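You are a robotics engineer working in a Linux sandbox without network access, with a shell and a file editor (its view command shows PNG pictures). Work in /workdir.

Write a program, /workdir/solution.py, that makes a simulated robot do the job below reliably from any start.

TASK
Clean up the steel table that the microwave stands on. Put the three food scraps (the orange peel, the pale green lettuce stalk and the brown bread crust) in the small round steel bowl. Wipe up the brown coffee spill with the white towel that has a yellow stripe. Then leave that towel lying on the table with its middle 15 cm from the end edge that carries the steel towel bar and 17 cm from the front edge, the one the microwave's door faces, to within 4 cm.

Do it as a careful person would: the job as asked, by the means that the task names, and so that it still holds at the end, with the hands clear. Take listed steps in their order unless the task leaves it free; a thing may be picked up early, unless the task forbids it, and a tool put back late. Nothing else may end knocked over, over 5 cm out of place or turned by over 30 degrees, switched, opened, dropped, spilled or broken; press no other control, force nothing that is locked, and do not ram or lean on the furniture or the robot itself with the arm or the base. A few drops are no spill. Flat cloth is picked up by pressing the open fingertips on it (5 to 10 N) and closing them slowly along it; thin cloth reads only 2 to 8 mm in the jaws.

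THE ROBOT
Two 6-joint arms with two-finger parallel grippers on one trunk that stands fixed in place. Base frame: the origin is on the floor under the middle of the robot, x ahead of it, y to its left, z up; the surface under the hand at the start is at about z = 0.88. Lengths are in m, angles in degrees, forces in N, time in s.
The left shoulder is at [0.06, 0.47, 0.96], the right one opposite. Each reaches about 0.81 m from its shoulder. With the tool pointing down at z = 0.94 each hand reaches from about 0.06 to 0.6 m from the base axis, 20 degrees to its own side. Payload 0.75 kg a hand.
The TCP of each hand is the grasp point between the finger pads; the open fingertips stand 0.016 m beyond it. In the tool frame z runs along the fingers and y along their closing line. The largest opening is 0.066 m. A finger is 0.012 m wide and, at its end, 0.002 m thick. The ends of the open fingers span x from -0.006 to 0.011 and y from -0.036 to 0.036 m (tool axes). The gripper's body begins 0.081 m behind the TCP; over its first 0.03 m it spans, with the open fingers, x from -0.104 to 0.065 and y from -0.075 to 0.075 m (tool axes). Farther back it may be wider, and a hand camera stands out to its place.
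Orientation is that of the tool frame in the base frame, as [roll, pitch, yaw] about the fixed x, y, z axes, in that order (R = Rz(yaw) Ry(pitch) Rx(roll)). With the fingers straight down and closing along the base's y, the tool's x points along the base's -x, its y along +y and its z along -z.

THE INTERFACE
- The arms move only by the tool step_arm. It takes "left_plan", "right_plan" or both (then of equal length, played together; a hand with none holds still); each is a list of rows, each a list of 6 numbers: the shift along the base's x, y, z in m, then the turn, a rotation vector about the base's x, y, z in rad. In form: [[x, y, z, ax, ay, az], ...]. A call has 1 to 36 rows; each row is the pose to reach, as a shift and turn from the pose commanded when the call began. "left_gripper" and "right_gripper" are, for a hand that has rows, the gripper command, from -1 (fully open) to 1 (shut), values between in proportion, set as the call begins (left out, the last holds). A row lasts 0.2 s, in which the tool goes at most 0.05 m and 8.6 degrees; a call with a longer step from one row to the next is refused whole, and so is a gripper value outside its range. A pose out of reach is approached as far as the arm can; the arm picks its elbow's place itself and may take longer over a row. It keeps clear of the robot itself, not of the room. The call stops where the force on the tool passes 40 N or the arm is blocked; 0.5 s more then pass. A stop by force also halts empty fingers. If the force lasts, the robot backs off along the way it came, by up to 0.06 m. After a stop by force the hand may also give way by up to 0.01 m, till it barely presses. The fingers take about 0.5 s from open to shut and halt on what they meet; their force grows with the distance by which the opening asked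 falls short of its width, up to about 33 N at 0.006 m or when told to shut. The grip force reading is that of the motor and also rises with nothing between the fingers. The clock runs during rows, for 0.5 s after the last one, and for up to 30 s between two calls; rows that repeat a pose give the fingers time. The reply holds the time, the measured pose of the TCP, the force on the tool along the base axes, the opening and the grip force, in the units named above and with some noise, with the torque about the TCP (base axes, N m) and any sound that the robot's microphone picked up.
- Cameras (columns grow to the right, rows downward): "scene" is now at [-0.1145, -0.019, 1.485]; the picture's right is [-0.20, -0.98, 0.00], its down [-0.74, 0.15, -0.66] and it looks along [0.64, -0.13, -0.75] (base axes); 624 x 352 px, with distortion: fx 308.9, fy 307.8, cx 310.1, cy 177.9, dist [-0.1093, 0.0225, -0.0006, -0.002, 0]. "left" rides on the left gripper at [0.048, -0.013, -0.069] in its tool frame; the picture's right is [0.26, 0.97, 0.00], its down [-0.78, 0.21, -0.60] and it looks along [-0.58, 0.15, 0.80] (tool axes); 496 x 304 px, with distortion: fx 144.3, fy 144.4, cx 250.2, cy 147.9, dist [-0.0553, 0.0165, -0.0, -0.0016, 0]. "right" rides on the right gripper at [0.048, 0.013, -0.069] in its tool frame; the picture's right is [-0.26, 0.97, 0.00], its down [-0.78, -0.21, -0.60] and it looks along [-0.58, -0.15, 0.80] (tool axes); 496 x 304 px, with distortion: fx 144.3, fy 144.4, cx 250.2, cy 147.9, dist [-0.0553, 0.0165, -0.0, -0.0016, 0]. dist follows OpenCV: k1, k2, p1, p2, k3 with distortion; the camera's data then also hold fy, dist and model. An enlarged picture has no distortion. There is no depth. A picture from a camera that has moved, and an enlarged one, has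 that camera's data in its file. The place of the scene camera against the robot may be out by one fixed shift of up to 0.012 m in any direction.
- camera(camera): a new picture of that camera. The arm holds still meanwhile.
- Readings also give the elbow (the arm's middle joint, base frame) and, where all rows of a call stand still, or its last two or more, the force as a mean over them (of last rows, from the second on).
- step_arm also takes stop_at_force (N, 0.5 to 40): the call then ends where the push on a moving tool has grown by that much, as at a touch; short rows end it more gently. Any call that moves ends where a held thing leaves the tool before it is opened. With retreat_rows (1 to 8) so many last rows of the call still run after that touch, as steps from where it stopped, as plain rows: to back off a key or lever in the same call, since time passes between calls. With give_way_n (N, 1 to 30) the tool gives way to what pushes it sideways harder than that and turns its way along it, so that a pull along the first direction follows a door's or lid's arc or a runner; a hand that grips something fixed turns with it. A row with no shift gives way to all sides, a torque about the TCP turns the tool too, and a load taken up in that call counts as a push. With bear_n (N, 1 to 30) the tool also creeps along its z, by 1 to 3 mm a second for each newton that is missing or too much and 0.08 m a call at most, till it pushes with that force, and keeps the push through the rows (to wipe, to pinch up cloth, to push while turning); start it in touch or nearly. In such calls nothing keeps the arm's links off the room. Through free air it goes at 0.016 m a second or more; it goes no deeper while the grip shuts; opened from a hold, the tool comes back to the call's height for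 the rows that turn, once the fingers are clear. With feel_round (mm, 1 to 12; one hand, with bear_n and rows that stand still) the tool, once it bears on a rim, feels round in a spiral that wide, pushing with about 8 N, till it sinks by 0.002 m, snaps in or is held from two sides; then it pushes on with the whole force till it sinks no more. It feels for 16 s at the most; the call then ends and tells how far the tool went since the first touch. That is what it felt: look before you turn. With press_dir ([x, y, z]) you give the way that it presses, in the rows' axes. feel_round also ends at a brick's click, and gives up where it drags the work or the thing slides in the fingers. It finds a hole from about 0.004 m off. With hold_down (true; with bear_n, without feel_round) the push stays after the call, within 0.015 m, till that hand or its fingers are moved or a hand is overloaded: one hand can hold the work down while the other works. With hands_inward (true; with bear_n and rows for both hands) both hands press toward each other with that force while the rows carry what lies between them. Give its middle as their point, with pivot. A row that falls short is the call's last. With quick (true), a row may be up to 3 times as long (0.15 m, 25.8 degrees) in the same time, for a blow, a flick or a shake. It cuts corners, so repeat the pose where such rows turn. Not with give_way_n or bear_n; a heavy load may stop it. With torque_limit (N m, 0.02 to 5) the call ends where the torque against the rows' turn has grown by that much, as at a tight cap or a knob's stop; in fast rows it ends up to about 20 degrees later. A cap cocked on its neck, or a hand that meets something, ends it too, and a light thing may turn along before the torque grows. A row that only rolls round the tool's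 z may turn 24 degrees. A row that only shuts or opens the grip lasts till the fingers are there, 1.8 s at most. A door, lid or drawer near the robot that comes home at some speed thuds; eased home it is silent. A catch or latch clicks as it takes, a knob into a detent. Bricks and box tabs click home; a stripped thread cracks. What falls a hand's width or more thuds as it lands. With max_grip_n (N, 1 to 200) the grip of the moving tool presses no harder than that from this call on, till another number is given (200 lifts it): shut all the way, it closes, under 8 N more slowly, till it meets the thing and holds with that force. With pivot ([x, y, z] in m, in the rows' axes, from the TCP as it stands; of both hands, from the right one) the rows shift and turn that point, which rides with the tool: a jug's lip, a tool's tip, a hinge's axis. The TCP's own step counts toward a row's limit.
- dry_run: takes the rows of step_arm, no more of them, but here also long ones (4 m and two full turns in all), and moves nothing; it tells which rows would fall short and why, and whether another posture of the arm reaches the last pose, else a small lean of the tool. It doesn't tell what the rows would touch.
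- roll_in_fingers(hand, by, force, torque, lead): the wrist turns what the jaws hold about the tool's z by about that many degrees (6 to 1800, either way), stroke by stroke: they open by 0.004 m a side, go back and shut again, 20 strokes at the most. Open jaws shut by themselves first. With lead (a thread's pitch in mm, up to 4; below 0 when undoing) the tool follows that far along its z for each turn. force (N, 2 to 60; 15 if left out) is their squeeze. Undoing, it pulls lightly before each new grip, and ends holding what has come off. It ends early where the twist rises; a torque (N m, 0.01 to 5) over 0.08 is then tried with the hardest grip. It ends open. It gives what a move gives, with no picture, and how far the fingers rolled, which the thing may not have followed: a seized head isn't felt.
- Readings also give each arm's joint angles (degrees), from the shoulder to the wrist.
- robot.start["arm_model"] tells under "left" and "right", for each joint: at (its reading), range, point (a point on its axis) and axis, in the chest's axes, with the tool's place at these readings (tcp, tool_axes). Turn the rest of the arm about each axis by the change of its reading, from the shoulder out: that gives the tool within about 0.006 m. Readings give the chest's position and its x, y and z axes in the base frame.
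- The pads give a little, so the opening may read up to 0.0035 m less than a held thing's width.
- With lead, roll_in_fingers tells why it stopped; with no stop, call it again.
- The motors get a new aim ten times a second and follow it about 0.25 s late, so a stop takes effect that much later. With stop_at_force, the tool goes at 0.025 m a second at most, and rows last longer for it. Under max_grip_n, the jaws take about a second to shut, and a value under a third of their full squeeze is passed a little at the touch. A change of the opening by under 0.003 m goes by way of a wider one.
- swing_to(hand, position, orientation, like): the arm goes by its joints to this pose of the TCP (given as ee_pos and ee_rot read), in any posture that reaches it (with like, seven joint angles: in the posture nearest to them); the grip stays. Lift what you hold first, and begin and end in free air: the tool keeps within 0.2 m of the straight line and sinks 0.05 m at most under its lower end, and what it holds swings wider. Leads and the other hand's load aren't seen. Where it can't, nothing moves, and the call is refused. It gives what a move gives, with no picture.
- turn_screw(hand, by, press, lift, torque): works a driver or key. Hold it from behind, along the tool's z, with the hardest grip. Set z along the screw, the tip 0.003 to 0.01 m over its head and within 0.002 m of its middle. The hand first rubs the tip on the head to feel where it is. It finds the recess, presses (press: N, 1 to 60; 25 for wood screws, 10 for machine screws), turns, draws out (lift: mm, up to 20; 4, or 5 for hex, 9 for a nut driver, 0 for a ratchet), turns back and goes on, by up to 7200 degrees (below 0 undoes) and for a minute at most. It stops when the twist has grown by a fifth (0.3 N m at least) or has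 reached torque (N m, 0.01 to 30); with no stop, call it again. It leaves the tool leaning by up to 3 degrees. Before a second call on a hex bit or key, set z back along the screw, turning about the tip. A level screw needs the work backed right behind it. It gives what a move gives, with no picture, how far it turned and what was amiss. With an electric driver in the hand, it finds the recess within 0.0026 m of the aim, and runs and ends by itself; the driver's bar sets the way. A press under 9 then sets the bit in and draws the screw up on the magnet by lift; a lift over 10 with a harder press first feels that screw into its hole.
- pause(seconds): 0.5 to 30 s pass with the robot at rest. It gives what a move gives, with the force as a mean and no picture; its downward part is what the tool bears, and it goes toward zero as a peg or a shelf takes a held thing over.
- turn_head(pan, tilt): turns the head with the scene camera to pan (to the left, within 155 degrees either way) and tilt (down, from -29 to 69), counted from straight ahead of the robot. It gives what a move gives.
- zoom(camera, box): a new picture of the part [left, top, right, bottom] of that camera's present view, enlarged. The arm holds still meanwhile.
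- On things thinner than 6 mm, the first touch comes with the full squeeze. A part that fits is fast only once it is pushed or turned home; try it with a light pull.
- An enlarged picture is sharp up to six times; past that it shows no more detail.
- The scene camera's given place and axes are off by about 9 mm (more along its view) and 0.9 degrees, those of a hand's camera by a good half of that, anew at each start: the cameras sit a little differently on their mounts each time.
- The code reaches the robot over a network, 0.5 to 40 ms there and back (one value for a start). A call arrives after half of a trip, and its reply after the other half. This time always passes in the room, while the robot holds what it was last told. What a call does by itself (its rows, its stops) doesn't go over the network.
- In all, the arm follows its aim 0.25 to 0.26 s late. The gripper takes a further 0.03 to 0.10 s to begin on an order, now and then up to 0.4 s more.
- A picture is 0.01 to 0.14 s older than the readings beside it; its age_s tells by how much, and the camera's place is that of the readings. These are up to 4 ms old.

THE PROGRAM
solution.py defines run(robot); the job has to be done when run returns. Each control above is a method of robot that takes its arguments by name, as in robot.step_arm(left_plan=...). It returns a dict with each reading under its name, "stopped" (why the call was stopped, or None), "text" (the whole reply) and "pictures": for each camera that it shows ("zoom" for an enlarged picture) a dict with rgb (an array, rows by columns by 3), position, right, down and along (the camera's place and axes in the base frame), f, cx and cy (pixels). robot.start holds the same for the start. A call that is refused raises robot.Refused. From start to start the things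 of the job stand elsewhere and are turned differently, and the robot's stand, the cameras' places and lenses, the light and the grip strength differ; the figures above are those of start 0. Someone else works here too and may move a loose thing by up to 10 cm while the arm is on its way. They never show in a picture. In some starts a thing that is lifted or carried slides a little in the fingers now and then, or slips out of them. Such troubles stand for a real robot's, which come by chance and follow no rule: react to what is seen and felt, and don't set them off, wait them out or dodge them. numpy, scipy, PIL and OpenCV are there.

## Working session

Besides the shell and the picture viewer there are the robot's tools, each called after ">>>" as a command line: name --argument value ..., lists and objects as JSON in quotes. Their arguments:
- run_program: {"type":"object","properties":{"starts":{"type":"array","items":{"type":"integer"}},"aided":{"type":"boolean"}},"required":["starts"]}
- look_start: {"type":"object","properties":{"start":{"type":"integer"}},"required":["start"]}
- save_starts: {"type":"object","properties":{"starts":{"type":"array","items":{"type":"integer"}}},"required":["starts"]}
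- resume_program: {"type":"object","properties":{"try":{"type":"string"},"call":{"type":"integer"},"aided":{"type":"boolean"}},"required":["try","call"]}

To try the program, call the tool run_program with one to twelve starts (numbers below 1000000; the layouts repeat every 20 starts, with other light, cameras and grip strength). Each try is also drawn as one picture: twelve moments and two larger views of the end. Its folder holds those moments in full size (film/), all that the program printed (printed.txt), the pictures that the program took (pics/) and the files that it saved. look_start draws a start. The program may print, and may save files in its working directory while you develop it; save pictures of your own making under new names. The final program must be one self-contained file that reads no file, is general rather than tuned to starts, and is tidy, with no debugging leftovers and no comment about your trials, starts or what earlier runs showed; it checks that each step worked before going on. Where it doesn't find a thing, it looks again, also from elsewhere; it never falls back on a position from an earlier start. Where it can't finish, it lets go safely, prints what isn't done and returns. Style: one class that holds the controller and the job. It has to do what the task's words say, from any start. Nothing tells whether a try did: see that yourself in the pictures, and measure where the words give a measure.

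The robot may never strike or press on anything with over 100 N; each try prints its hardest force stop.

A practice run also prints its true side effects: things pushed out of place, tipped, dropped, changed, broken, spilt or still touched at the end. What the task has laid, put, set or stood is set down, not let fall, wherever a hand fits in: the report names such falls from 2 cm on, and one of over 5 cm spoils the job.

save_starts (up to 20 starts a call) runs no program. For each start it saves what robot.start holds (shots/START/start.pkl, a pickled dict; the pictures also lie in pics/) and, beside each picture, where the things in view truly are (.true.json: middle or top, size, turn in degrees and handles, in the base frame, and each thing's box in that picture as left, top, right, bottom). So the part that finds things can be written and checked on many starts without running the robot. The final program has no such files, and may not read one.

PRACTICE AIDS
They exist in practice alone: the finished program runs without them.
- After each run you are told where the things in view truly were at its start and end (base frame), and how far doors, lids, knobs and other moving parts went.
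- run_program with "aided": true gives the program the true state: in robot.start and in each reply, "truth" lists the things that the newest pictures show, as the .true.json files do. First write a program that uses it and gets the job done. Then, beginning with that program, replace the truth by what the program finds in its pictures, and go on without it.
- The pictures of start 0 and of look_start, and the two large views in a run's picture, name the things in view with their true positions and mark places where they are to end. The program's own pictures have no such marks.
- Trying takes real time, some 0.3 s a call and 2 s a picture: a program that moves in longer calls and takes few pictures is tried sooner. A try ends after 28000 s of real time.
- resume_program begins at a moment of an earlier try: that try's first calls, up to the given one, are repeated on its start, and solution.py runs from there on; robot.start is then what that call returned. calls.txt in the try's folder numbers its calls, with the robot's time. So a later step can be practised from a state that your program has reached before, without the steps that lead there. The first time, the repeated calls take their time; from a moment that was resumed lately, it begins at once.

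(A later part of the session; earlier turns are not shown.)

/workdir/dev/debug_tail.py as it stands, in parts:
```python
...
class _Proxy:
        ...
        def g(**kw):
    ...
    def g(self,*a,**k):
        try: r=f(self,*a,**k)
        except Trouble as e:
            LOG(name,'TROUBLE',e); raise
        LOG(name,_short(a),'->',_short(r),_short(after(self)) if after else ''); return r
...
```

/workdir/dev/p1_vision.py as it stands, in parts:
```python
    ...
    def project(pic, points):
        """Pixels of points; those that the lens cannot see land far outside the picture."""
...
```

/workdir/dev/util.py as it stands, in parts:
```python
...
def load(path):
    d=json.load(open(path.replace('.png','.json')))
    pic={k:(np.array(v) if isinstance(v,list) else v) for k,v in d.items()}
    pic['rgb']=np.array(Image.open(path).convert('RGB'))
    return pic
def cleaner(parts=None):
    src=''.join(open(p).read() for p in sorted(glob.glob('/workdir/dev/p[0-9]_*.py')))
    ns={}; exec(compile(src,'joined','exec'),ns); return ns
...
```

```bash
cd /workdir; python3 - <<'EOF'
import re
last=None
for l in open('runs/041_start718/log.txt'):
    if l.startswith('      truth'):
        T=eval(l.split('truth')[1]); b=[t for t in T if t[0]=='soup b']
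        c=[t for t in T if t[0]=='bread ']
        k=(b[0][1:] if b else None,c[0][1] if c else None)
        if k!=last and b: print('   TRUTH',k); last=k
    elif re.match(r'(slide_bowl|put_in|set_down|check_bowl|plan_room \[\] -> \[)',l): print(l[:200].rstrip())
EOF
grep -v '^      truth' runs/041_start718/log.txt | sed -n 216,232p\;272,329p | cut -c1-250
```

```text
   TRUTH (([0.4, 0.09, 0.906], 85.0), [0.539, 0.063, 0.889])
check_bowl [] -> None {'xy': [0.4018, 0.1015]}
put_in_bowl ['right'] -> None [[0.0072, 0.0116, 0.9081]]
check_bowl [] -> None {'xy': [0.3809, 0.0947]}
put_in_bowl ['left'] -> None [[0.0072, 0.0116, 0.9081], [0.0172, -0.02, 0.9108]]
   TRUTH (([0.4, 0.09, 0.906], 86.0), [0.539, 0.063, 0.889])
plan_room [] -> ['left', [-0.0693, 0.04]]
check_bowl [] -> None {'xy': [0.3871, 0.0858]}
slide_bowl ['left', [-0.0693, 0.04]] -> None
   TRUTH (([0.324, 0.135, 0.906], 93.0), [0.539, 0.063, 0.889])
   TRUTH (([0.256, 0.15, 0.906], 107.0), [0.252, 0.18, 0.953])
check_bowl TROUBLE the bowl is no longer where it was
put_in_bowl TROUBLE the bowl is no longer where it was
set_down ['left', [0.3155, 0.0024, 0.896, -75.0, 0.0]] -> None
   TRUTH (([0.314, 0.052, 0.906], 92.0), [0.329, 0.026, 0.923])
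check_bowl [] -> None {'xy': [0.3125, 0.0737]}
slide_bowl ['left', [0.086, 0.036]] -> None
   TRUTH (([0.401, 0.11, 0.906], 108.0), [0.425, 0.086, 0.917])
check_bowl [] -> None {'xy': [0.4005, 0.1297]}
slide_bowl ['left', [-0.002, -0.02]] -> None
   TRUTH (([0.409, 0.11, 0.906], 121.0), [0.437, 0.102, 0.914])
  #100 t183.7 l n2 d[0. 0. 0.] {'left_gripper': -0.27} [0.4053, 0.1675, 1.0244] [177.9, 17.2, 139.6] F [-8.1, 6.5, -1.7] w 0.0419 0.1  
  #101 t185.7 l n7 d[ -71. -123.  -43.]  [0.3352, 0.0467, 0.9795] [178.4, 2.8, 121.5] F [-11.7, 18.8, -6.6] w 0.0419 0.0  
travel ['left', [0.3273, 0.0513, 0.981, -60.0, 0.0]] -> None 
  #102 zoom {'camera': 'scene', 'box': [209, 170, 309, 250]}
   find_bowl [0.3871, 0.0858] 0.005 -> [[0.3871, 0.0858], 0.3779]
check_bowl [] -> None {'xy': [0.3871, 0.0858]}
  #103 t187.2 l n5 d[-0. -1.  0.] {'bear_n': 3} [0.3358, 0.0436, 0.973] [178.4, 3.2, 121.3] F [2.5, -4.0, 7.0] w 0.0419 0.0  
  #104 t188.7 l n5 d[-1.  2.  0.] {'bear_n': 3} [0.3349, 0.0449, 0.9591] [178.4, 3.0, 121.2] F [4.7, -4.4, 6.5] w 0.0419 0.1  
  #105 t190.2 l n5 d[-0.  1.  0.] {'bear_n': 3} [0.3344, 0.0456, 0.9489] [178.4, 3.0, 121.2] F [4.2, -4.5, 5.7] w 0.0419 0.1  
  #106 t191.8 l n5 d[0. 0. 0.] {'bear_n': 3} [0.3335, 0.0466, 0.9381] [178.4, 3.1, 121.1] F [2.2, -2.9, 6.8] w 0.0419 0.1  
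  #107 t193.0 l n3 d[0. 0. 0.] {'bear_n': 3} [0.334, 0.046, 0.9312] [178.4, 3.1, 121.1] F [2.9, -5.1, 6.5] w 0.0419 0.1  
sink ['left', [0.3273, 0.0513, 0.931, -60.0, 0.0]] -> 0.0001 
  #108 t195.9 l n6 d[0. 0. 0.] {'max_grip_n': 15, 'left_gripper': 1.0} [0.3348, 0.0461, 0.9296] [178.1, 3.2, 121.0] F [-4.4, 4.8, 2.9] w 0.0064 20.6  
  #109 t198.4 l n10 d[-71.  41.   7.]  [0.2683, 0.0878, 0.9305] [178.3, 2.7, 120.6] F [9.5, -15.6, 4.4] w 0.0063 20.8  
  #110 t199.9 l n4 d[0. 0. 0.] {'left_gripper': -0.27} [0.2649, 0.0893, 0.9278] [178.5, 2.2, 121.0] F [5.0, -8.4, 0.8] w 0.0423 0.1  
  #111 t201.4 l n5 d[ 2. -4. 58.]  [0.2656, 0.085, 0.9764] [178.5, 2.5, 121.2] F [0.0, 1.8, -9.7] w 0.0423 0.0  
slide_bowl ['left', [-0.0693, 0.04]] -> None 
  #128 t232.8 l n6 d[0. 0. 0.] {'max_grip_n': 15, 'left_gripper': 1.0} [0.4974, 0.0547, 0.8974] [-176.0, 54.2, 156.8] F [2.3, -2.9, 3.7] w 0.0384 13.0  
  #129 t233.8 l n3 d[ 7. -7. 53.]  [0.5024, 0.053, 0.9192] [-177.2, 54.7, 156.1] F [-0.1, 0.8, -8.4] w 0.0384 13.5  
  #130 t235.6 l n6 d[-42.  27.  34.]  [0.4652, 0.0766, 0.9647] [-177.5, 53.1, 156.4] F [11.7, -11.3, -5.6] w 0.0384 12.6  
pick_up ['left', {'xy': [0.5192, 0.0626], 'turn': 146.4842, 'size': [0.0409, 0.0398], 'whole': True}] -> None 
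  #131 t239.7 l n13 d[-223.  101.    2.]  [0.2426, 0.1765, 0.9794] [179.1, 2.2, 142.3] F [8.0, -12.1, -0.3] w 0.0382 12.2  
travel ['left', [0.2377, 0.1815, 0.98, -39.1995, 0.0]] -> None 
  #132 zoom {'camera': 'scene', 'box': [185, 187, 293, 279]}
   find_bowl [0.3024, 0.1337] 0.005 -> [[0.3044, 0.1337], 0.136]
check_bowl TROUBLE the bowl is no longer where it was
put_in_bowl TROUBLE the bowl is no longer where it was
  #133 t243.1 l n10 d[  82. -189.  -19.]  [0.3239, -0.0082, 0.9642] [178.5, 3.5, 106.9] F [-12.2, 24.2, -7.2] w 0.0382 12.4  
travel ['left', [0.3155, 0.0024, 0.961, -75.0, 0.0]] -> None 
  #134 t244.4 l n4 d[ -6.   7. -41.]  [0.3201, -0.005, 0.9368] [177.9, 2.1, 106.1] F [8.8, -16.8, 20.4] w 0.0382 12.2  
  #135 t245.9 l n5 d[ 0. -0.  0.] {'bear_n': 3} [0.3195, -0.0035, 0.9374] [178.0, 1.6, 105.9] F [-0.3, 0.8, 10.9] w 0.0382 12.3  
  #136 t247.4 l n5 d[0. 0. 0.] {'bear_n': 3} [0.3195, -0.0034, 0.9371] [178.0, 1.6, 105.9] F [-3.2, 6.3, 9.5] w 0.0382 12.6  
sink ['left', [0.3155, 0.0024, 0.896, -75.0, 0.0]] -> 0.0414 
  #137 t248.7 l n3 d[0. 0. 0.] {'left_gripper': -0.76} [0.3195, -0.0031, 0.9321] [178.1, 1.1, 105.8] F [-1.4, 1.9, 4.6] w 0.0582 0.0  
  #138 t249.8 l n3 d[ 2. -4. 40.]  [0.3208, -0.006, 0.9597] [177.8, 1.9, 106.0] F [-9.7, 17.5, -6.6] w 0.0582 0.1  
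  #139 t250.7 l n2 d[-1.  2.  4.]  [0.3209, -0.0064, 0.9606] [177.8, 1.9, 106.0] F [6.5, -12.7, 0.9] w 0.0582 0.0  
set_down ['left', [0.3155, 0.0024, 0.896, -75.0, 0.0]] -> None 
free_hand ['left'] -> None 
  #140 t258.5 l n36 d[-153.  713.  190.]  [0.1693, 0.7091, 1.1628] [176.5, 3.2, -113.8] F [5.3, 10.2, 11.4] w 0.0582 0.0  
  #141 t259.2 l n1 d[-22.  10.   0.]  [0.1477, 0.7185, 1.1627] [176.5, 3.3, -108.2] F [4.0, 8.2, 9.0] w 0.0582 0.0  
  #142 zoom {'camera': 'scene', 'box': [278, 154, 458, 273]}
  #143 zoom {'camera': 'scene', 'box': [133, 167, 322, 283]}
  #144 zoom {'camera': 'scene', 'box': [116, 145, 480, 288]}
find_stripe ['pic'] -> [0.1757, [0.3287, -0.3707], [-0.9997, 0.0241], [-0.0241, -0.9997]] 
find_towel ['pic'] -> {'xy': [0.3304, -0.3018], 'turn': 178.6208, 'size': [0.18, 0.152]} 
   find_bowl [0.4604, 0.0137] 0.48 -> [[0.2944, 0.0517], 0.8059]
   seen []
   seen []
   seen []
  #145 camera {'camera': 'scene'}
   seen []
switch_to ['left'] -> [0.0, 0.0] 
  #146 t267.4 l n36 d[  69. -695.  -74.]  [0.2118, 0.0261, 1.0861] [178.6, 19.4, 110.6] F [-4.1, 15.3, -8.0] w 0.0582 0.1  
  #147 t269.1 l n5 d[  48. -143.  -57.]  [0.2598, -0.116, 1.0257] [179.0, 32.6, 110.1] F [-6.2, 22.9, -5.4] w 0.0582 0.0  
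travel ['left', [0.2603, -0.1065, 1.02, -70.8368, 30.0]] -> None 
  #148 camera {'camera': 'left'}
calibrate ['left', 'pic', [0.2577, -0.108, 1.0212, -70.5988, 29.8706]] -> None {'left': [0.5, -1.6, 2.8, 1.9], 'right': [-0.1, 3.2, -1.5, 2.7]}
   seen []
switch_to ['left'] -> [0.0, 0.0] 
  #149 t270.9 l n5 d[87. 38. -3.]  [0.3454, -0.0827, 1.0245] [178.9, 32.9, 118.0] F [-12.3, 23.0, -8.6] w 0.0582 0.0  
travel ['left', [0.343, -0.0718, 1.02, -62.4129, 30.0]] -> None 
  #150 camera {'camera': 'left'}
calibrate ['left', 'pic', [0.3418, -0.0752, 1.0199, -62.6645, 30.1672]] -> None {'left': [0.6, -1.6, 2.6, 2.0], 'right': [-0.1, 3.2, -1.5, 2.7]}
   seen []
switch_to ['left'] -> [0.0, 0.0] 
  #151 t273.1 l n7 d[ 14. 156.   3.]  [0.3633, 0.0678, 1.0148] [178.3, 2.3, 128.6] F [16.3, -21.6, 5.0] w 0.0582 0.1  
travel ['left', [0.3562, 0.075, 1.02, -53.1259, 0.0]] -> None 
  #152 camera {'camera': 'left'}
calibrate ['left', 'pic', [0.357, 0.0746, 1.015, -52.8899, -0.3442]] -> None {'left': [0.7, -1.7, 2.6, 2.0], 'right': [-0.1, 3.2, -1.5, 2.7]}
   seen [([0.291, -0.343], [68, 25], 1)]
  #153 t280.9 l n35 d[-216.  645.  142.]  [0.1504, 0.7212, 1.1743] [177.6, 2.5, -108.4] F [4.1, 10.8, 11.7] w 0.0582 0.0  
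survey ['fn'] -> [{'xy': [0.2909, -0.3427], 'turn': 3.265, 'size': [0.0681, 0.0254], 'whole': True}] [{'xy': [0.2944, 0.0517]}, {'xy': [0.3304, -0.3018], 'turn': 178.6208, 'size': [0.18, 0.152]}, [{'xy': [0.2909, -0.3427], 'turn': 3.265, 'size': [0.0
plan_room [] -> None 
switch_to ['left'] -> [0.0, 0.0] 
switch_to ['right'] -> [0.0214, 0.0138] 
```

View /workdir/runs/041_start718/film.png

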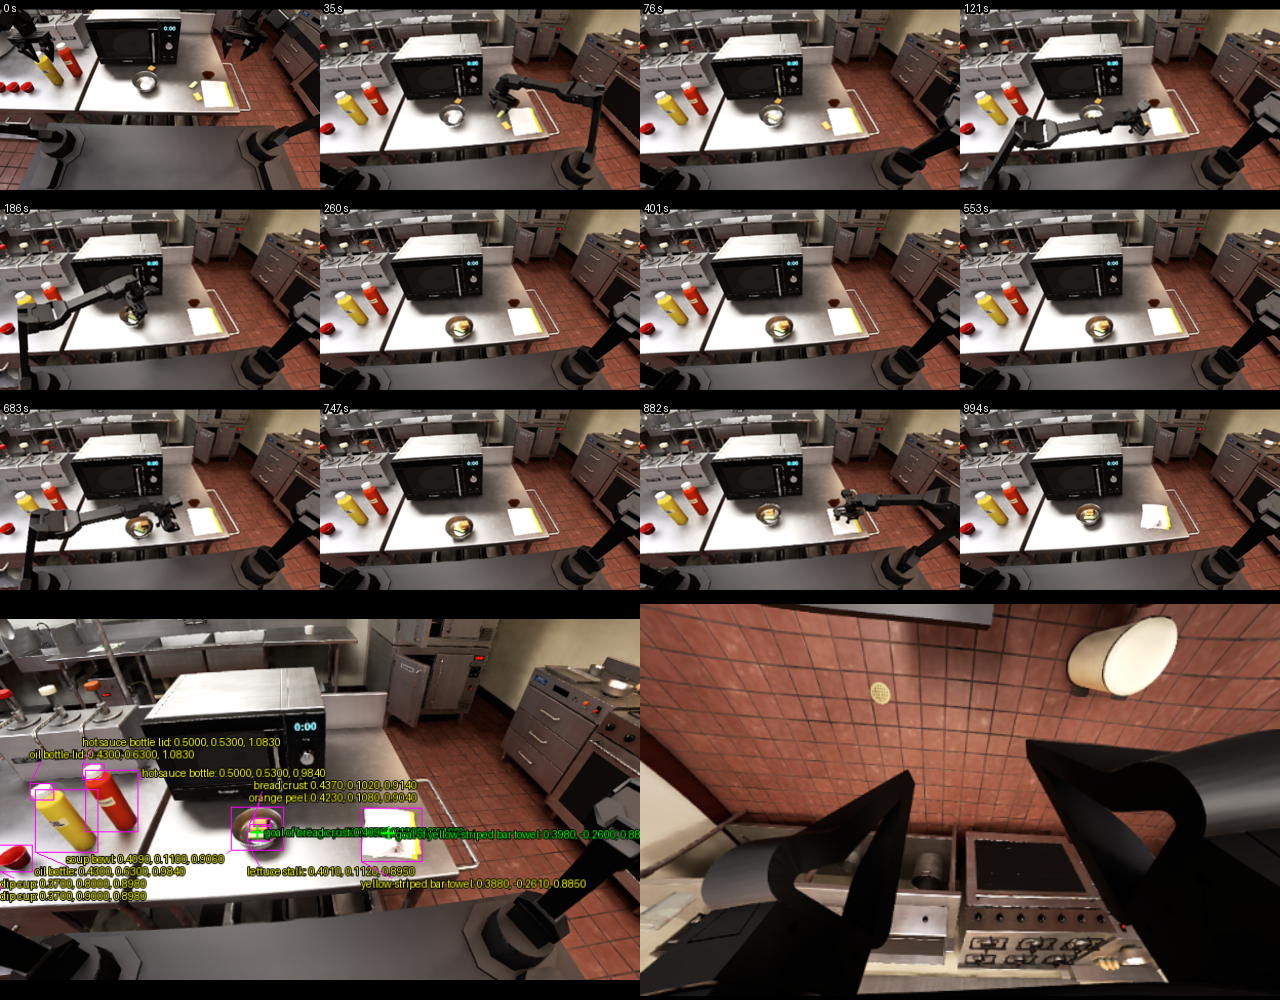

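```bash
cd /workdir; grep -v '^      truth' runs/041_start718/log.txt | awk '/camera|zoom/{c=$0} /seen \[\(/{ if (NR>300) print c, $0}' | cut -c1-200 | head -40; python3 - <<'EOF'
import glob,re
for f in sorted(glob.glob('/workdir/runs/*/log.txt')):
    L=open(f).read()
    if '\nslide_bowl [' not in L or 'truth' not in L: continue
    out=[];last=None;pend=None
    for l in L.split('\n'):
        if l.startswith('      truth'):
            b=[t for t in eval(l.split('truth')[1]) if t[0]=='soup b']
            if b:
                if pend: out.append(f'{pend} turn {(b[0][2]-last[2]+180)%360-180:.0f}'); pend=None
                last=b[0]
        if l.startswith('sink ['): s=eval(l[5:l.index('->')])[1]
        if l.startswith('slide_bowl ['):
            import numpy as np
            a=eval(l[11:l.index('->')]); sp=np.degrees(np.arctan2(s[1]-last[1][1],s[0]-last[1][0])); d=np.degrees(np.arctan2(a[1][1],a[1][0]))
            pend=f'| {a[0][0]} {np.hypot(*a[1])*1e3:.0f}mm spoke-dir {(sp-d+180)%360-180:.0f} lean {s[4]:.0f}'
    print(f.split('/')[3],*out)
EOF
```

```text
  #152 camera {'camera': 'left'}    seen [([0.291, -0.343], [68, 25], 1)]
  #169 camera {'camera': 'left'}    seen [([0.29, -0.343], [74, 27], 1)]
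  #182 camera {'camera': 'left'}    seen [([0.27, -0.183], [53, 47], 1)]
  #188 zoom {'camera': 'right', 'box': [200, 26, 318, 145]}    seen [([0.303, -0.339], [76, 18], 1)]
  #196 camera {'camera': 'left'}    seen [([0.325, -0.346], [75, 25], 1)]
  #212 camera {'camera': 'left'}    seen [([0.343, -0.173], [54, 27], 1)]
  #232 camera {'camera': 'left'}    seen [([0.278, -0.344], [48, 25], 1)]
  #245 camera {'camera': 'left'}    seen [([0.273, -0.188], [47, 42], 1)]
  #265 camera {'camera': 'left'}    seen [([0.278, -0.346], [48, 27], 1)]
  #278 camera {'camera': 'left'}    seen [([0.272, -0.191], [41, 34], 1)]
  #285 zoom {'camera': 'left', 'box': [199, 0, 335, 91]}    seen [([0.29, -0.169], [46, 21], 1), ([0.456, -0.258], [43, 30], 1)]
  #310 camera {'camera': 'left'}    seen [([0.342, -0.175], [53, 31], 1)]
023_start138 | l 80mm spoke-dir 54 lean 0 turn 5 | l 92mm spoke-dir -125 lean 0 turn 2
023_start158 | l 80mm spoke-dir 56 lean 0 turn 3 | l 85mm spoke-dir -124 lean 0 turn 2
023_start178 | l 80mm spoke-dir 58 lean 0 turn 1 | l 88mm spoke-dir -128 lean 0 turn 8
028_start318 | l 80mm spoke-dir 56 lean 0 turn 9 | l 92mm spoke-dir -128 lean 0 turn 0
029_start318 | l 80mm spoke-dir 60 lean 0 turn -1 | l 80mm spoke-dir -121 lean 0 turn -5
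033_start518 | l 80mm spoke-dir 54 lean 0 turn 9 | l 91mm spoke-dir -125 lean 0 turn 2
041_start718 | l 80mm spoke-dir 58 lean 0 turn 7 | l 93mm spoke-dir 169 lean 0 turn 16 | l 20mm spoke-dir -70 lean 0 turn 13
```

```bash
cd /workdir; python3 - <<'EOF'
from PIL import Image
W=Image.new('RGB',(1500,920))
for i,n in enumerate(('c152_left','c182_left','c212_left','c132_zoom')):
    im=Image.open(f'runs/041_start718/{n}.png'); k=min(744/im.width,456/im.height); W.paste(im.resize((int(im.width*k),int(im.height*k))),(750*(i%2),460*(i//2)))
W.save('/tmp/v.png')
EOF
grep -v '^      truth' runs/041_start718/log.txt | sed -n 850,897p | cut -c1-220; sed -n '/def find_scraps/,/^    def /p' dev/p1_vision.py
```

```text
  #349 t795.6 l n2 d[0. 0. 0.] {'left_gripper': -0.27} [0.1515, 0.718, 1.1685] [178.7, 2.1, -108.0] F [-1.0, 0.6, -4.2] w 0.0416 0.1  
  #350 t803.4 l n36 d[ 108. -690. -185.]  [0.2568, 0.0299, 0.9848] [177.8, 1.9, 121.1] F [-6.6, 18.6, -5.7] w 0.0416 0.1  
travel ['left', [0.2527, 0.0392, 0.981, -60.0, 0.0]] -> None 
  #351 zoom {'camera': 'scene', 'box': [218, 187, 327, 280]}
   find_bowl [0.3125, 0.0737] 0.005 -> [[0.3145, 0.0737], 0.4659]
check_bowl [] -> None {'xy': [0.3125, 0.0737]}
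  #352 t804.9 l n5 d[1. 1. 0.] {'bear_n': 3} [0.2578, 0.0274, 0.9761] [177.9, 2.7, 121.1] F [3.6, -5.5, 6.0] w 0.0416 0.1  
  #353 t806.4 l n5 d[0. 3. 0.] {'bear_n': 3} [0.2573, 0.0297, 0.9627] [177.9, 2.4, 121.1] F [4.1, -9.1, 5.4] w 0.0416 0.1  
  #354 t807.9 l n5 d[0. 2. 0.] {'bear_n': 3} [0.2578, 0.0316, 0.9526] [177.9, 2.5, 121.2] F [2.7, -8.1, 5.2] w 0.0416 0.1  
  #355 t809.5 l n5 d[0. 0. 0.] {'bear_n': 3} [0.2578, 0.0319, 0.9448] [178.0, 2.8, 121.1] F [1.6, -5.6, 6.4] w 0.0416 0.1  
  #356 t810.8 l n4 d[0. 0. 0.] {'bear_n': 3} [0.2573, 0.0326, 0.9385] [178.0, 3.0, 121.1] F [0.7, -3.9, 7.4] w 0.0416 0.1  
  #357 t811.9 l n3 d[0. 0. 0.] {'bear_n': 3} [0.2575, 0.0325, 0.9323] [178.0, 2.9, 121.0] F [0.5, -3.8, 6.5] w 0.0416 0.0  
sink ['left', [0.2527, 0.0392, 0.931, -60.0, 0.0]] -> 0.0014 
  #358 t814.8 l n6 d[0. 0. 0.] {'max_grip_n': 15, 'left_gripper': 1.0} [0.2576, 0.0321, 0.9306] [178.0, 3.0, 120.9] F [-2.7, 5.2, 3.7] w 0.0077 17.4  
  #359 t817.5 l n11 d[90. 34.  1.]  [0.3436, 0.0659, 0.9314] [178.0, 2.7, 121.0] F [-13.1, 15.4, -1.4] w 0.0076 16.9  
  #360 t819.0 l n4 d[0. 0. 0.] {'left_gripper': -0.27} [0.3458, 0.0676, 0.9284] [178.0, 2.3, 121.3] F [-10.9, 15.1, -4.2] w 0.0416 0.0  
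  #361 t820.5 l n5 d[-0.  1. 69.]  [0.3468, 0.0668, 0.9782] [178.0, 2.1, 121.3] F [-1.3, 1.1, -10.0] w 0.0416 0.0  
slide_bowl ['left', [0.086, 0.036]] -> None 
  #362 t828.1 l n35 d[-203.  650.  173.]  [0.1489, 0.7209, 1.1713] [176.5, 4.0, -108.4] F [4.9, 11.6, 12.7] w 0.0416 0.1  
  #363 zoom {'camera': 'scene', 'box': [278, 154, 458, 273]}
  #364 zoom {'camera': 'scene', 'box': [133, 167, 322, 283]}
  #365 zoom {'camera': 'scene', 'box': [116, 145, 480, 288]}
find_stripe ['pic'] -> [0.1759, [0.3468, -0.3489], [-0.9997, 0.0254], [-0.0254, -0.9997]] 
find_towel ['pic'] -> {'xy': [0.3486, -0.2799], 'turn': 178.5461, 'size': [0.18, 0.152]} 
   find_bowl [0.4785, 0.0357] 0.48 -> [[0.4005, 0.1297], 0.7253]
   seen []
   seen []
   seen []
survey ['fn'] -> {'xy': [0.4005, 0.1297]} [{'xy': [0.4005, 0.1297]}, {'xy': [0.3486, -0.2799], 'turn': 178.5461, 'size': [0.18, 0.152]}, []]
switch_to ['left'] -> [0.0, 0.0] 
  #366 t829.4 l n2 d[0. 0. 0.] {'left_gripper': -0.27} [0.1483, 0.7211, 1.1713] [176.5, 4.1, -108.2] F [5.3, 10.5, 9.7] w 0.0416 0.1  
  #367 t837.2 l n36 d[ 201. -635. -187.]  [0.3442, 0.086, 0.9822] [177.4, 2.0, 121.6] F [-10.3, 14.6, -4.4] w 0.0416 0.0  
travel ['left', [0.3407, 0.0952, 0.981, -60.0, 0.0]] -> None 
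  #368 zoom {'camera': 'scene', 'box': [201, 170, 301, 250]}
   find_bowl [0.4005, 0.1297] 0.005 -> [[0.4005, 0.1297], 0.3733]
check_bowl [] -> None {'xy': [0.4005, 0.1297]}
  #369 t838.7 l n5 d[2. 2. 0.] {'bear_n': 3} [0.3482, 0.0837, 0.9757] [177.3, 2.9, 121.5] F [2.1, -4.1, 6.6] w 0.0416 0.0  
  #370 t840.2 l n5 d[-1.  3.  0.] {'bear_n': 3} [0.3481, 0.0867, 0.9637] [177.4, 2.7, 121.5] F [3.6, -6.0, 6.7] w 0.0416 0.1  
  #371 t841.8 l n5 d[-0.  2.  0.] {'bear_n': 3} [0.3476, 0.0885, 0.9527] [177.4, 2.7, 121.5] F [3.8, -4.8, 6.8] w 0.0416 0.1  
  #372 t843.3 l n5 d[-0.  1.  0.] {'bear_n': 3} [0.3468, 0.0896, 0.9435] [177.4, 2.9, 121.4] F [1.1, -4.8, 6.7] w 0.0416 0.0  
  #373 t844.6 l n4 d[0. 0. 0.] {'bear_n': 3} [0.3473, 0.0892, 0.9367] [177.4, 3.0, 121.4] F [1.8, -3.8, 6.7] w 0.0416 0.1  
  #374 t845.7 l n3 d[0. 0. 0.] {'bear_n': 3} [0.3472, 0.0891, 0.9309] [177.4, 3.0, 121.3] F [2.4, -3.0, 6.6] w 0.0416 0.1  
sink ['left', [0.3407, 0.0952, 0.931, -60.0, 0.0]] -> -0.0001 
  #375 t848.6 l n6 d[0. 0. 0.] {'max_grip_n': 15, 'left_gripper': 1.0} [0.3478, 0.0896, 0.9285] [177.5, 3.0, 121.6] F [-4.7, 4.4, 2.1] w 0.0067 16.5  
  #376 t849.9 l n4 d[  0. -23.   1.]  [0.3498, 0.0719, 0.9291] [177.7, 3.0, 121.9] F [-10.4, 17.3, -1.7] w 0.0066 16.1  
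  #377 t851.4 l n4 d[0. 0. 0.] {'left_gripper': -0.27} [0.3483, 0.0696, 0.9263] [177.9, 2.6, 121.7] F [-11.1, 15.5, -3.3] w 0.0416 0.1  
  #378 t852.9 l n5 d[-0.  1. 69.]  [0.3478, 0.0692, 0.9751] [178.0, 2.1, 122.0] F [-0.8, 1.9, -9.2] w 0.0416 0.0  
slide_bowl ['left', [-0.002, -0.02]] -> None 
    def find_scraps(self, pic, hidden=False):
        """Scraps as rectangles around their lit tops, outside the hidden part of the picture."""
        red, green, blue = self.balanced(pic)
        hidden = np.broadcast_to(hidden, red.shape)
        cut = cv2.dilate(np.pad(hidden, 1, constant_values=True).astype(np.uint8), np.ones((5, 5)))[1:-1, 1:-1] > 0
        pale_green, warm = self.food_colours(pic)
        found = []
        for mask, shade in itertools.product((pale_green | warm, pale_green, warm), (0.62, 0.3, 0.8)):
            for blob in self.blobs(self.opened(mask & ~hidden), 40):
                top = self.opened(blob & (green > shade * np.percentile(green[blob], 75)))
                if top.sum() < 30:
                    continue
                outline = self.outline_on_plane(pic, top, TABLE_Z + SCRAP_HEIGHT - 0.003)
                middle, size, turn = cv2.minAreaRect(outline)
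                pallor = np.median(blue[top] / (green[top] + 1))
                stripe = pallor < 0.27 and np.median(green[top] / red[top]) > 0.85
                if (self.on_table(middle, -0.02) and not stripe and 0.01 < min(size) < 0.055
                        and 0.024 < max(size) < 0.075 and cv2.contourArea(outline) > 0.68 * size[0] * size[1]
                        and all(np.linalg.norm(other["xy"] - middle) > 0.022 for other in found)):
                    found.append({"xy": np.array(middle), "turn": turn + 90 * (size[1] > size[0]),
                                  "size": np.sort(size)[::-1] + 0.002, "whole": not (blob & cut).any(),
                                  "whitish": pallor > 0.84})
        return found

    @staticmethod
    def strip_through(places):
```

View /tmp/v.png

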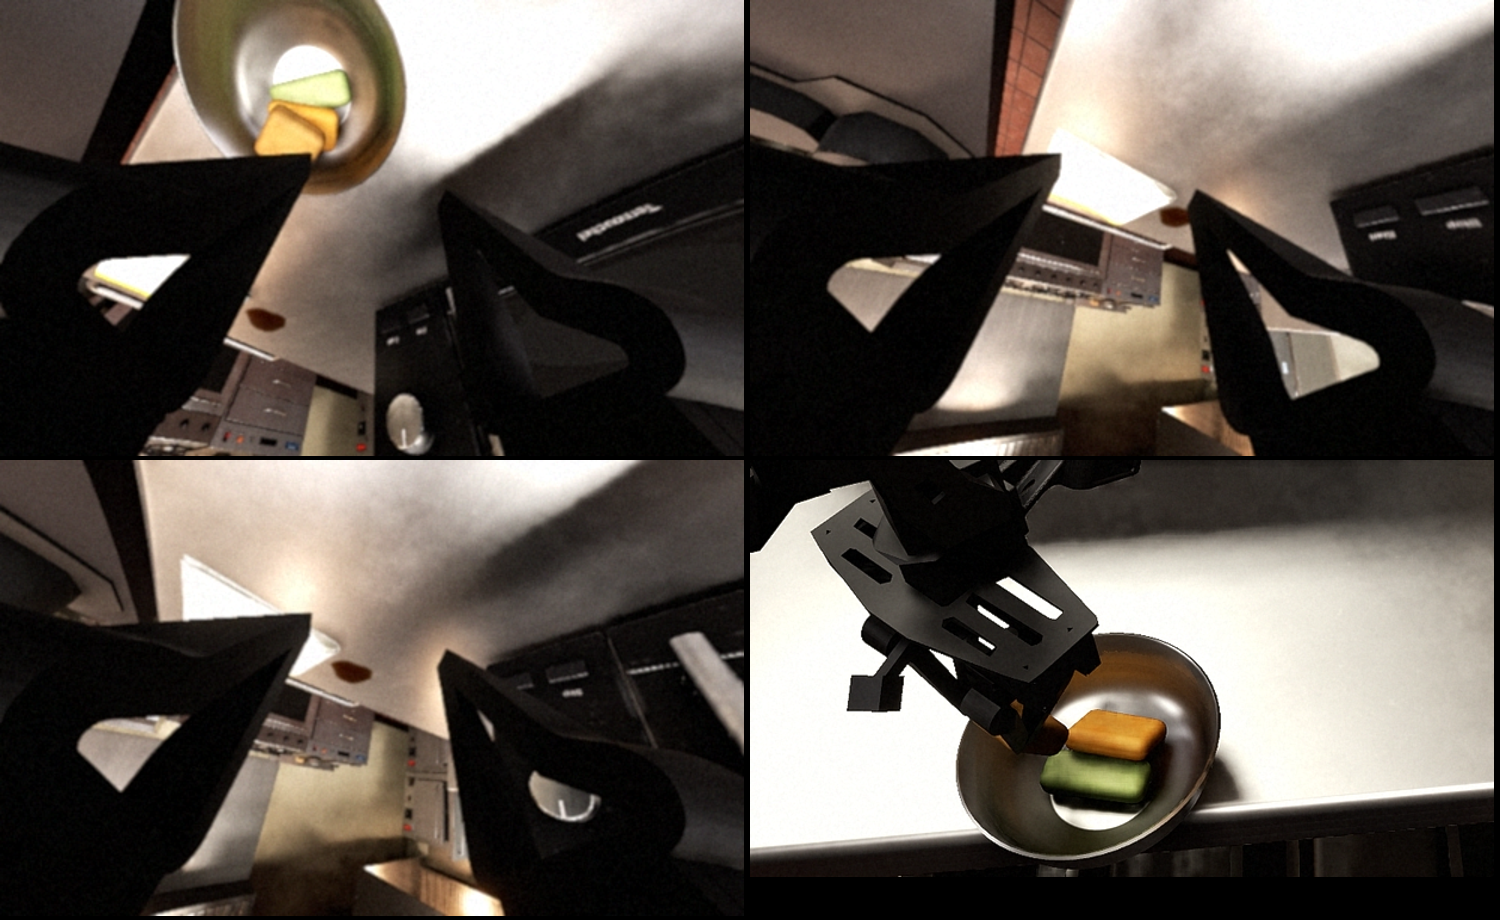

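```bash
cd /workdir; grep -v '^      truth' runs/041_start777/log.txt | sed -n 240,268p | cut -c1-220; grep -n 'click\|heard' runs/041_start777/log.txt | cut -c1-200; cat > dev/tips.py <<'EOF'
import sys,json,pickle; sys.path.insert(0,'dev')
from util import *
from scipy.spatial.transform import Rotation as R
ns=cleaner(); T=ns['TableCleaner']
import glob,re
def tips(run,n,hand):
    L=[l for l in open(f'runs/{run}/log.txt') if re.match(r'  #\d+ t',l) and int(l.split()[0][1:])<n and l.split()[2]==hand[0]][-1]
    m=re.search(r'\[([-\d.]+), ([-\d.]+), ([-\d.]+)\] \[([-\d.]+), ([-\d.]+), ([-\d.]+)\] F.* w ([\d.]+)',L); g=np.array(m.groups(),float)
    pic={k:np.array(v) if isinstance(v,list) else v for k,v in json.load(open(f'runs/{run}/c{n:03d}_{hand}.json')).items()}
    pic['rgb']=cv2.imread(f'runs/{run}/c{n:03d}_{hand}.png')[...,::-1]
    M=R.from_euler('xyz',g[3:6],degrees=True).as_matrix()
    P=np.array([[x,s*(g[6]/2+y),z] for s in(-1,1) for x,y,z in((0.008,0,0.016),(-0.004,0,0.016),(0.008,0.003,0.016))])
    return pic,T.project(T,pic,g[:3]+P@M.T) if False else proj(pic,g[:3]+P@M.T)
def proj(pic,P):
    c=T.__new__(T); return c.project(pic,P)
if __name__=='__main__':
    out=[]
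    for a in sys.argv[1:]:
        run,n,hand=a.split(':'); pic,px=tips(run,int(n),hand); S=4
        im=cv2.resize(np.uint8(255*(pic['rgb'][...,::-1]/255)**0.6),None,fx=S,fy=S,interpolation=cv2.INTER_CUBIC)
        for q in px: cv2.circle(im,(int((q[0]+.5)*S),int((q[1]+.5)*S)),3,(0,255,0),-1)
        out.append(im[30*S:180*S,160*S:330*S])
    while len(out)%3: out.append(out[0]*0)
    cv2.imwrite('/tmp/v.png',np.vstack([np.hstack(out[i:i+3]) for i in range(0,len(out),3)]))
EOF
for r in 777 717 737 757; do ls runs/041_start$r | grep 'right.png' | tr '\n' ' '; echo; done
```

```text
switch_to ['right'] -> [0.0257, -0.0094] 
  #111 t174.8 r n2 d[0. 0. 0.] {'right_gripper': -1.0} [0.149, -0.6993, 1.1722] [-176.3, -3.3, 114.2] F [0.3, 2.2, -4.2] w 0.0655 0.1  
  #112 t182.7 r n36 d[ 514.  517. -193.]  [0.6571, -0.185, 0.9684] [-178.0, 46.1, -163.2] F [-16.8, -10.0, -0.6] w 0.0655 0.0  
  #113 t183.7 r n1 d[ 26.  11. -12.]  [0.6842, -0.1751, 0.9558] [-177.7, 49.9, -164.0] F [-17.9, -11.9, 0.2] w 0.0655 0.2  
travel ['right', [0.6895, -0.175, 0.9635, 14.433, 52.0], {'xy': [0.74, -0.1612], 'turn': 139.433, 'size': [0.0415, 0.0378], 'whole': True}] -> None 
  #114 camera {'camera': 'right'}
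calibrate ['right', 'pic', [0.6907, -0.1753, 0.9632, 14.2331, 52.5706]] -> None {'left': [-1.1, 1.7, -0.1, -4.6], 'right': [-0.4, -1.8, -2.6, 1.5]}
  #115 zoom {'camera': 'right', 'box': [176, 0, 311, 87]}
   seen [([0.749, -0.162], [47, 45], 0)]
   seen [([0.749, -0.163], [47, 41], 1)]
check_scrap ['right', {'xy': [0.7486, -0.1628], 'turn': 138.677, 'size': [0.0415, 0.0378], 'whole': True}] -> None [0.0322, -0.0101]
  #116 t185.8 r n6 d[ 39.  10. -29.]  [0.7223, -0.1589, 0.9275] [179.8, 49.9, -165.7] F [-28.4, -15.1, -1.9] w 0.0655 0.0  
  #117 camera {'camera': 'right'}
calibrate ['right', 'pic', [0.7301, -0.1618, 0.9353, 14.1363, 52.703]] -> None {'left': [-1.1, 1.7, -0.1, -4.6], 'right': [-0.5, -1.8, -2.6, 1.3]}
  #118 zoom {'camera': 'right', 'box': [126, 0, 322, 103]}
   seen [([0.753, -0.165], [47, 47], 1)]
   seen [([0.752, -0.165], [46, 46], 1)]
check_scrap ['right', {'xy': [0.7524, -0.1655], 'turn': 138.1189, 'size': [0.0415, 0.0378], 'whole': True}] -> None [0.036, -0.0128]
  #119 t187.1 r n2 d[ 5. -6. -1.]  [0.7274, -0.1637, 0.9273] [179.7, 49.9, -165.9] F [-28.3, -14.3, -1.8] w 0.0655 0.0  
  #120 t188.6 r n5 d[ 0. -1.  0.] {'bear_n': 3} [0.7284, -0.1647, 0.9201] [179.5, 50.2, -166.0] F [4.9, 3.1, 6.1] w 0.0655 0.1  
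  #121 t190.1 r n5 d[-0. -1.  0.] {'bear_n': 3} [0.7277, -0.1654, 0.9092] [179.6, 50.2, -165.9] F [5.8, 3.5, 6.4] w 0.0655 0.0  
  #122 t191.8 r n5 d[ 0. -0.  0.] {'bear_n': 3} [0.7292, -0.1651, 0.9056] [178.8, 50.8, -166.6] F [7.4, 3.9, 7.1] w 0.0655 0.2  
  #123 t193.1 r n4 d[0. 0. 0.] {'bear_n': 3} [0.7293, -0.1651, 0.9047] [178.6, 51.0, -166.9] F [11.1, 7.1, 7.4] w 0.0655 0.2  
  #124 t194.4 r n4 d[0. 0. 0.] {'bear_n': 3} [0.7294, -0.1651, 0.9046] [178.5, 51.0, -166.9] F [6.3, 3.8, 7.8] w 0.0655 0.3  
  #125 t195.8 r n4 d[0. 0. 0.] {'bear_n': 3} [0.7294, -0.1651, 0.9046] [178.5, 51.0, -167.0] F [5.9, 3.6, 6.9] w 0.0655 0.1  
sink ['right', [0.7362, -0.1702, 0.8985, 13.677, 52.0]] -> 0.0138 
pick_up TROUBLE the fingers touched something above the table
  #126 t196.9 r n3 d[ 6.  4. 59.]  [0.7348, -0.1645, 0.9316] [-179.8, 52.2, -165.3] F [-9.6, -6.0, -5.1] w 0.0655 0.2  
free_hand ['right'] -> None 
c009_right.png c051_right.png c054_right.png c057_right.png c114_right.png c117_right.png c133_right.png c136_right.png c151_right.png c154_right.png c170_right.png c173_right.png c187_right.png c190_right.png c204_right.png c207_right.png c224_right.png c227_right.png c242_right.png c245_right.png c260_right.png c263_right.png c339_right.png c369_right.png c372_right.png c383_right.png c406_right.png c409_right.png 
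c009_right.png c031_right.png c034_right.png c037_right.png c130_right.png c133_right.png c207_right.png c237_right.png c240_right.png c251_right.png c274_right.png c277_right.png 
c009_right.png c051_right.png c054_right.png c057_right.png c118_right.png c121_right.png c196_right.png c226_right.png c229_right.png c240_right.png c263_right.png c266_right.png 
c009_right.png c049_right.png c052_right.png c055_right.png c110_right.png c113_right.png c178_right.png c207_right.png c210_right.png c221_right.png c244_right.png c247_right.png 
```

```bash
cd /workdir; ls; ls dev; cat dev/build.sh; wc -l dev/p[0-9]_*.py; cat dev/p0_head.py
```

```text
__pycache__
dev
pics
runs
shots
solution.py
start0
view
an2.py
an3.py
an_play.py
base.py
brief.sh
build.sh
check_final.py
col.py
debug_tail.py
drops.sh
ed.py
ends.py
fing.py
grid.py
log.sh
mc.py
montage.py
old1
p0_head.py
p1_vision.py
p2_plan.py
p3_motion.py
p4_look.py
p5_scraps.py
p6_towel.py
p7_job.py
pinches.sh
pnp.py
rect.py
t10.py
t11.py
t12.py
t13.py
t14.py
t15.py
t16.py
t17.py
t18.py
t19.py
t2.py
t20.py
t3.py
t4.py
t5.py
t6.py
t7.py
t8.py
t9.py
test_bowl.py
test_hand.py
test_plan.py
test_scene.py
tips.py
towel_err.py
towel_views.py
truth.py
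util.py
vp.py
vp2.py
vp3.py
x_cal.py
x_pinch.py
x_pinch2.py
x_play.py
x_raw.py
x_scraps.py
x_snag.py
#!/bin/bash
cd /workdir; cat dev/p[0-9]_*.py > solution.py
if [ "$1" != final ]; then cat dev/debug_tail.py >> solution.py; [ -n "$1" ] && cat $1 >> solution.py; fi
python3 -m py_compile solution.py && wc -l solution.py
   75 dev/p0_head.py
  357 dev/p1_vision.py
  315 dev/p2_plan.py
  175 dev/p3_motion.py
  216 dev/p4_look.py
  195 dev/p5_scraps.py
  104 dev/p6_towel.py
   62 dev/p7_job.py
 1499 total
"""Clean the microwave's table: scraps into the bowl, wipe up the spill, lay the towel down."""
import itertools

import cv2
import numpy as np
from scipy.spatial.transform import Rotation

# Places on the table are (u, v): u from the end edge with the towel bar, v from the front edge.
# A hand's pose is (x, y, z, heading, lean): the fingers lean toward the heading, in degrees,
# and close across it.
TABLE_Z = 0.88
TABLE_SIZE = (0.84, 0.76)
# The table's edges are rounded, so that its flat top, from which u and v count, ends a little inside them.
TOWEL_GOAL = np.array([0.15, 0.17]) - [0.008, 0.002]
TOWEL_SIZE = np.array([0.18, 0.152])
TOWEL_HEIGHT, STRIPE_TO_MIDDLE = 0.005, 0.069
BOWL_RADIUS, BOWL_HEIGHT = 0.069, 0.051
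SCRAP_COUNT, SCRAP_HEIGHT, SCRAP_ROUNDING = 3, 0.016, 0.004
DISPLAY_Z = 1.11
# The space past the table's far end, where other things stand: corners (u, v, z) of a box.
BEYOND = np.array([[TABLE_SIZE[0] + 0.05, 0.1, 0.0], [2.0, 1.0, 1.12]])
# The microwave's body and handle, and its dial and buttons: corners (u, v, z) of boxes, from its display.
MICROWAVE = np.array([[[-0.052, 0.0, 0.0], [0.44, 0.4, 1.18]], [[0.074, -0.046, 0.94], [0.094, 0.0, 1.125]]])
CONTROLS = np.array([[[-0.022, -0.02, 1.015], [0.022, 0.0, 1.06]], [[-0.037, -0.005, 0.918], [0.037, 0.0, 0.94]]])

HANDS = ("left", "right")
UPPER_ARM, FOREARM, WRIST_TO_TCP = 0.306, 0.3, 0.2
# Shoulder and elbow trail their aims, in degrees per metre of reach: by weight, and by friction.
SAG_FROM, SAG, FRICTION_LAG = np.array([0.35, 0.42]), np.array([1.3, 4.5]), np.array([1.9, 1.3])
# How far the hand yields to a newton from below, per square metre of reach.
YIELD = 0.0067
# How far the joints' readings may be off, from the base to the wrist.
OFFSET_SPREAD = np.radians([0.7, 0.1, 0.1, 3.0, 3.0, 3.0])
FULL_OPENING, RIM_OPENING, LIGHT_GRIP = 0.066, 0.042, 15
# Ways to pinch the towel, one after the other: push in N, roll in degrees, shift along and across the heading.
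PINCHES = ((8, 0, 0, 0), (10, 0, 0.012, 0.005), (10, 0, -0.01, -0.008), (10, -1.5, 0.012, -0.008),
           (10, 1.5, -0.01, 0.008))
UP, DOWN = np.array([0.0, 0.0, 1.0, 0.0, 0.0]), [0.0, 0.0, -1.0]
HOVER, CARRY_Z, SEARCH_Z, PARK_Z, PARK_RADIUS = 0.035, 0.975, 1.02, 1.17, 0.25
# Balls (x, y, z, radius) in tool axes that fill one shut finger, which widens to its root, and the gripper's body.
FINGER = np.array([[0.002 + side * x, y, z, radius] for side in (-1, 1) for x, y, z, radius in
                   ((0.006, 0.002, 0.014, 0.002), (0.006, 0.004, 0.0, 0.004), (0.008, 0.007, -0.016, 0.007),
                    (0.012, 0.013, -0.034, 0.011), (0.017, 0.018, -0.054, 0.013))])
BODY = np.array([[x, y, -0.098, 0.019] for x in (-0.017, 0.017) for y in (-0.058, -0.02, 0.02, 0.058)]
                + [[0.054, 0.0, -0.078, 0.014], [-0.087, 0.0, -0.115, 0.03], [-0.05, 0.0, -0.13, 0.03],
                   [0.0, 0.0, -0.145, 0.04], [0.0, 0.0, -0.2, 0.04]])
CAMERA_BALL = 8


class Trouble(Exception):
    """A step did not work."""


class TableCleaner:
    """Sees, plans, moves and does the job."""

    def __init__(self, robot):
        self.robot = robot
        self.readings = robot.start
        chest = np.array(robot.start["chest position"])
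        self.shoulder = {hand: chest + robot.start["arm_model"][hand]["point"][1] for hand in HANDS}
        self.opening = dict.fromkeys(HANDS, FULL_OPENING)
        self.load = dict.fromkeys(HANDS)
        self.parked = dict.fromkeys(HANDS, False)
        self.lead = {hand: np.zeros(2) for hand in HANDS}
        self.trend = {hand: np.zeros(2) for hand in HANDS}
        self.offsets = {hand: np.zeros(6) for hand in HANDS}
        self.edges = {hand: [] for hand in HANDS}
        self.head_error = np.zeros(6)
        self.corner = self.axes = self.microwave = self.view = None
        self.bowl = self.bowl_home = self.towel = self.towel_side = self.spill = None
        self.scraps, self.in_bowl, self.failed_grasps, self.disputed = [], [], [], []
        self.lined_up, self.failed_drops = {}, dict.fromkeys(HANDS, 0)
        self.wanted_reach, self.wanted_room, self.delivered, self.failed_pinches = 0.045, 0.03, 0, 0
```

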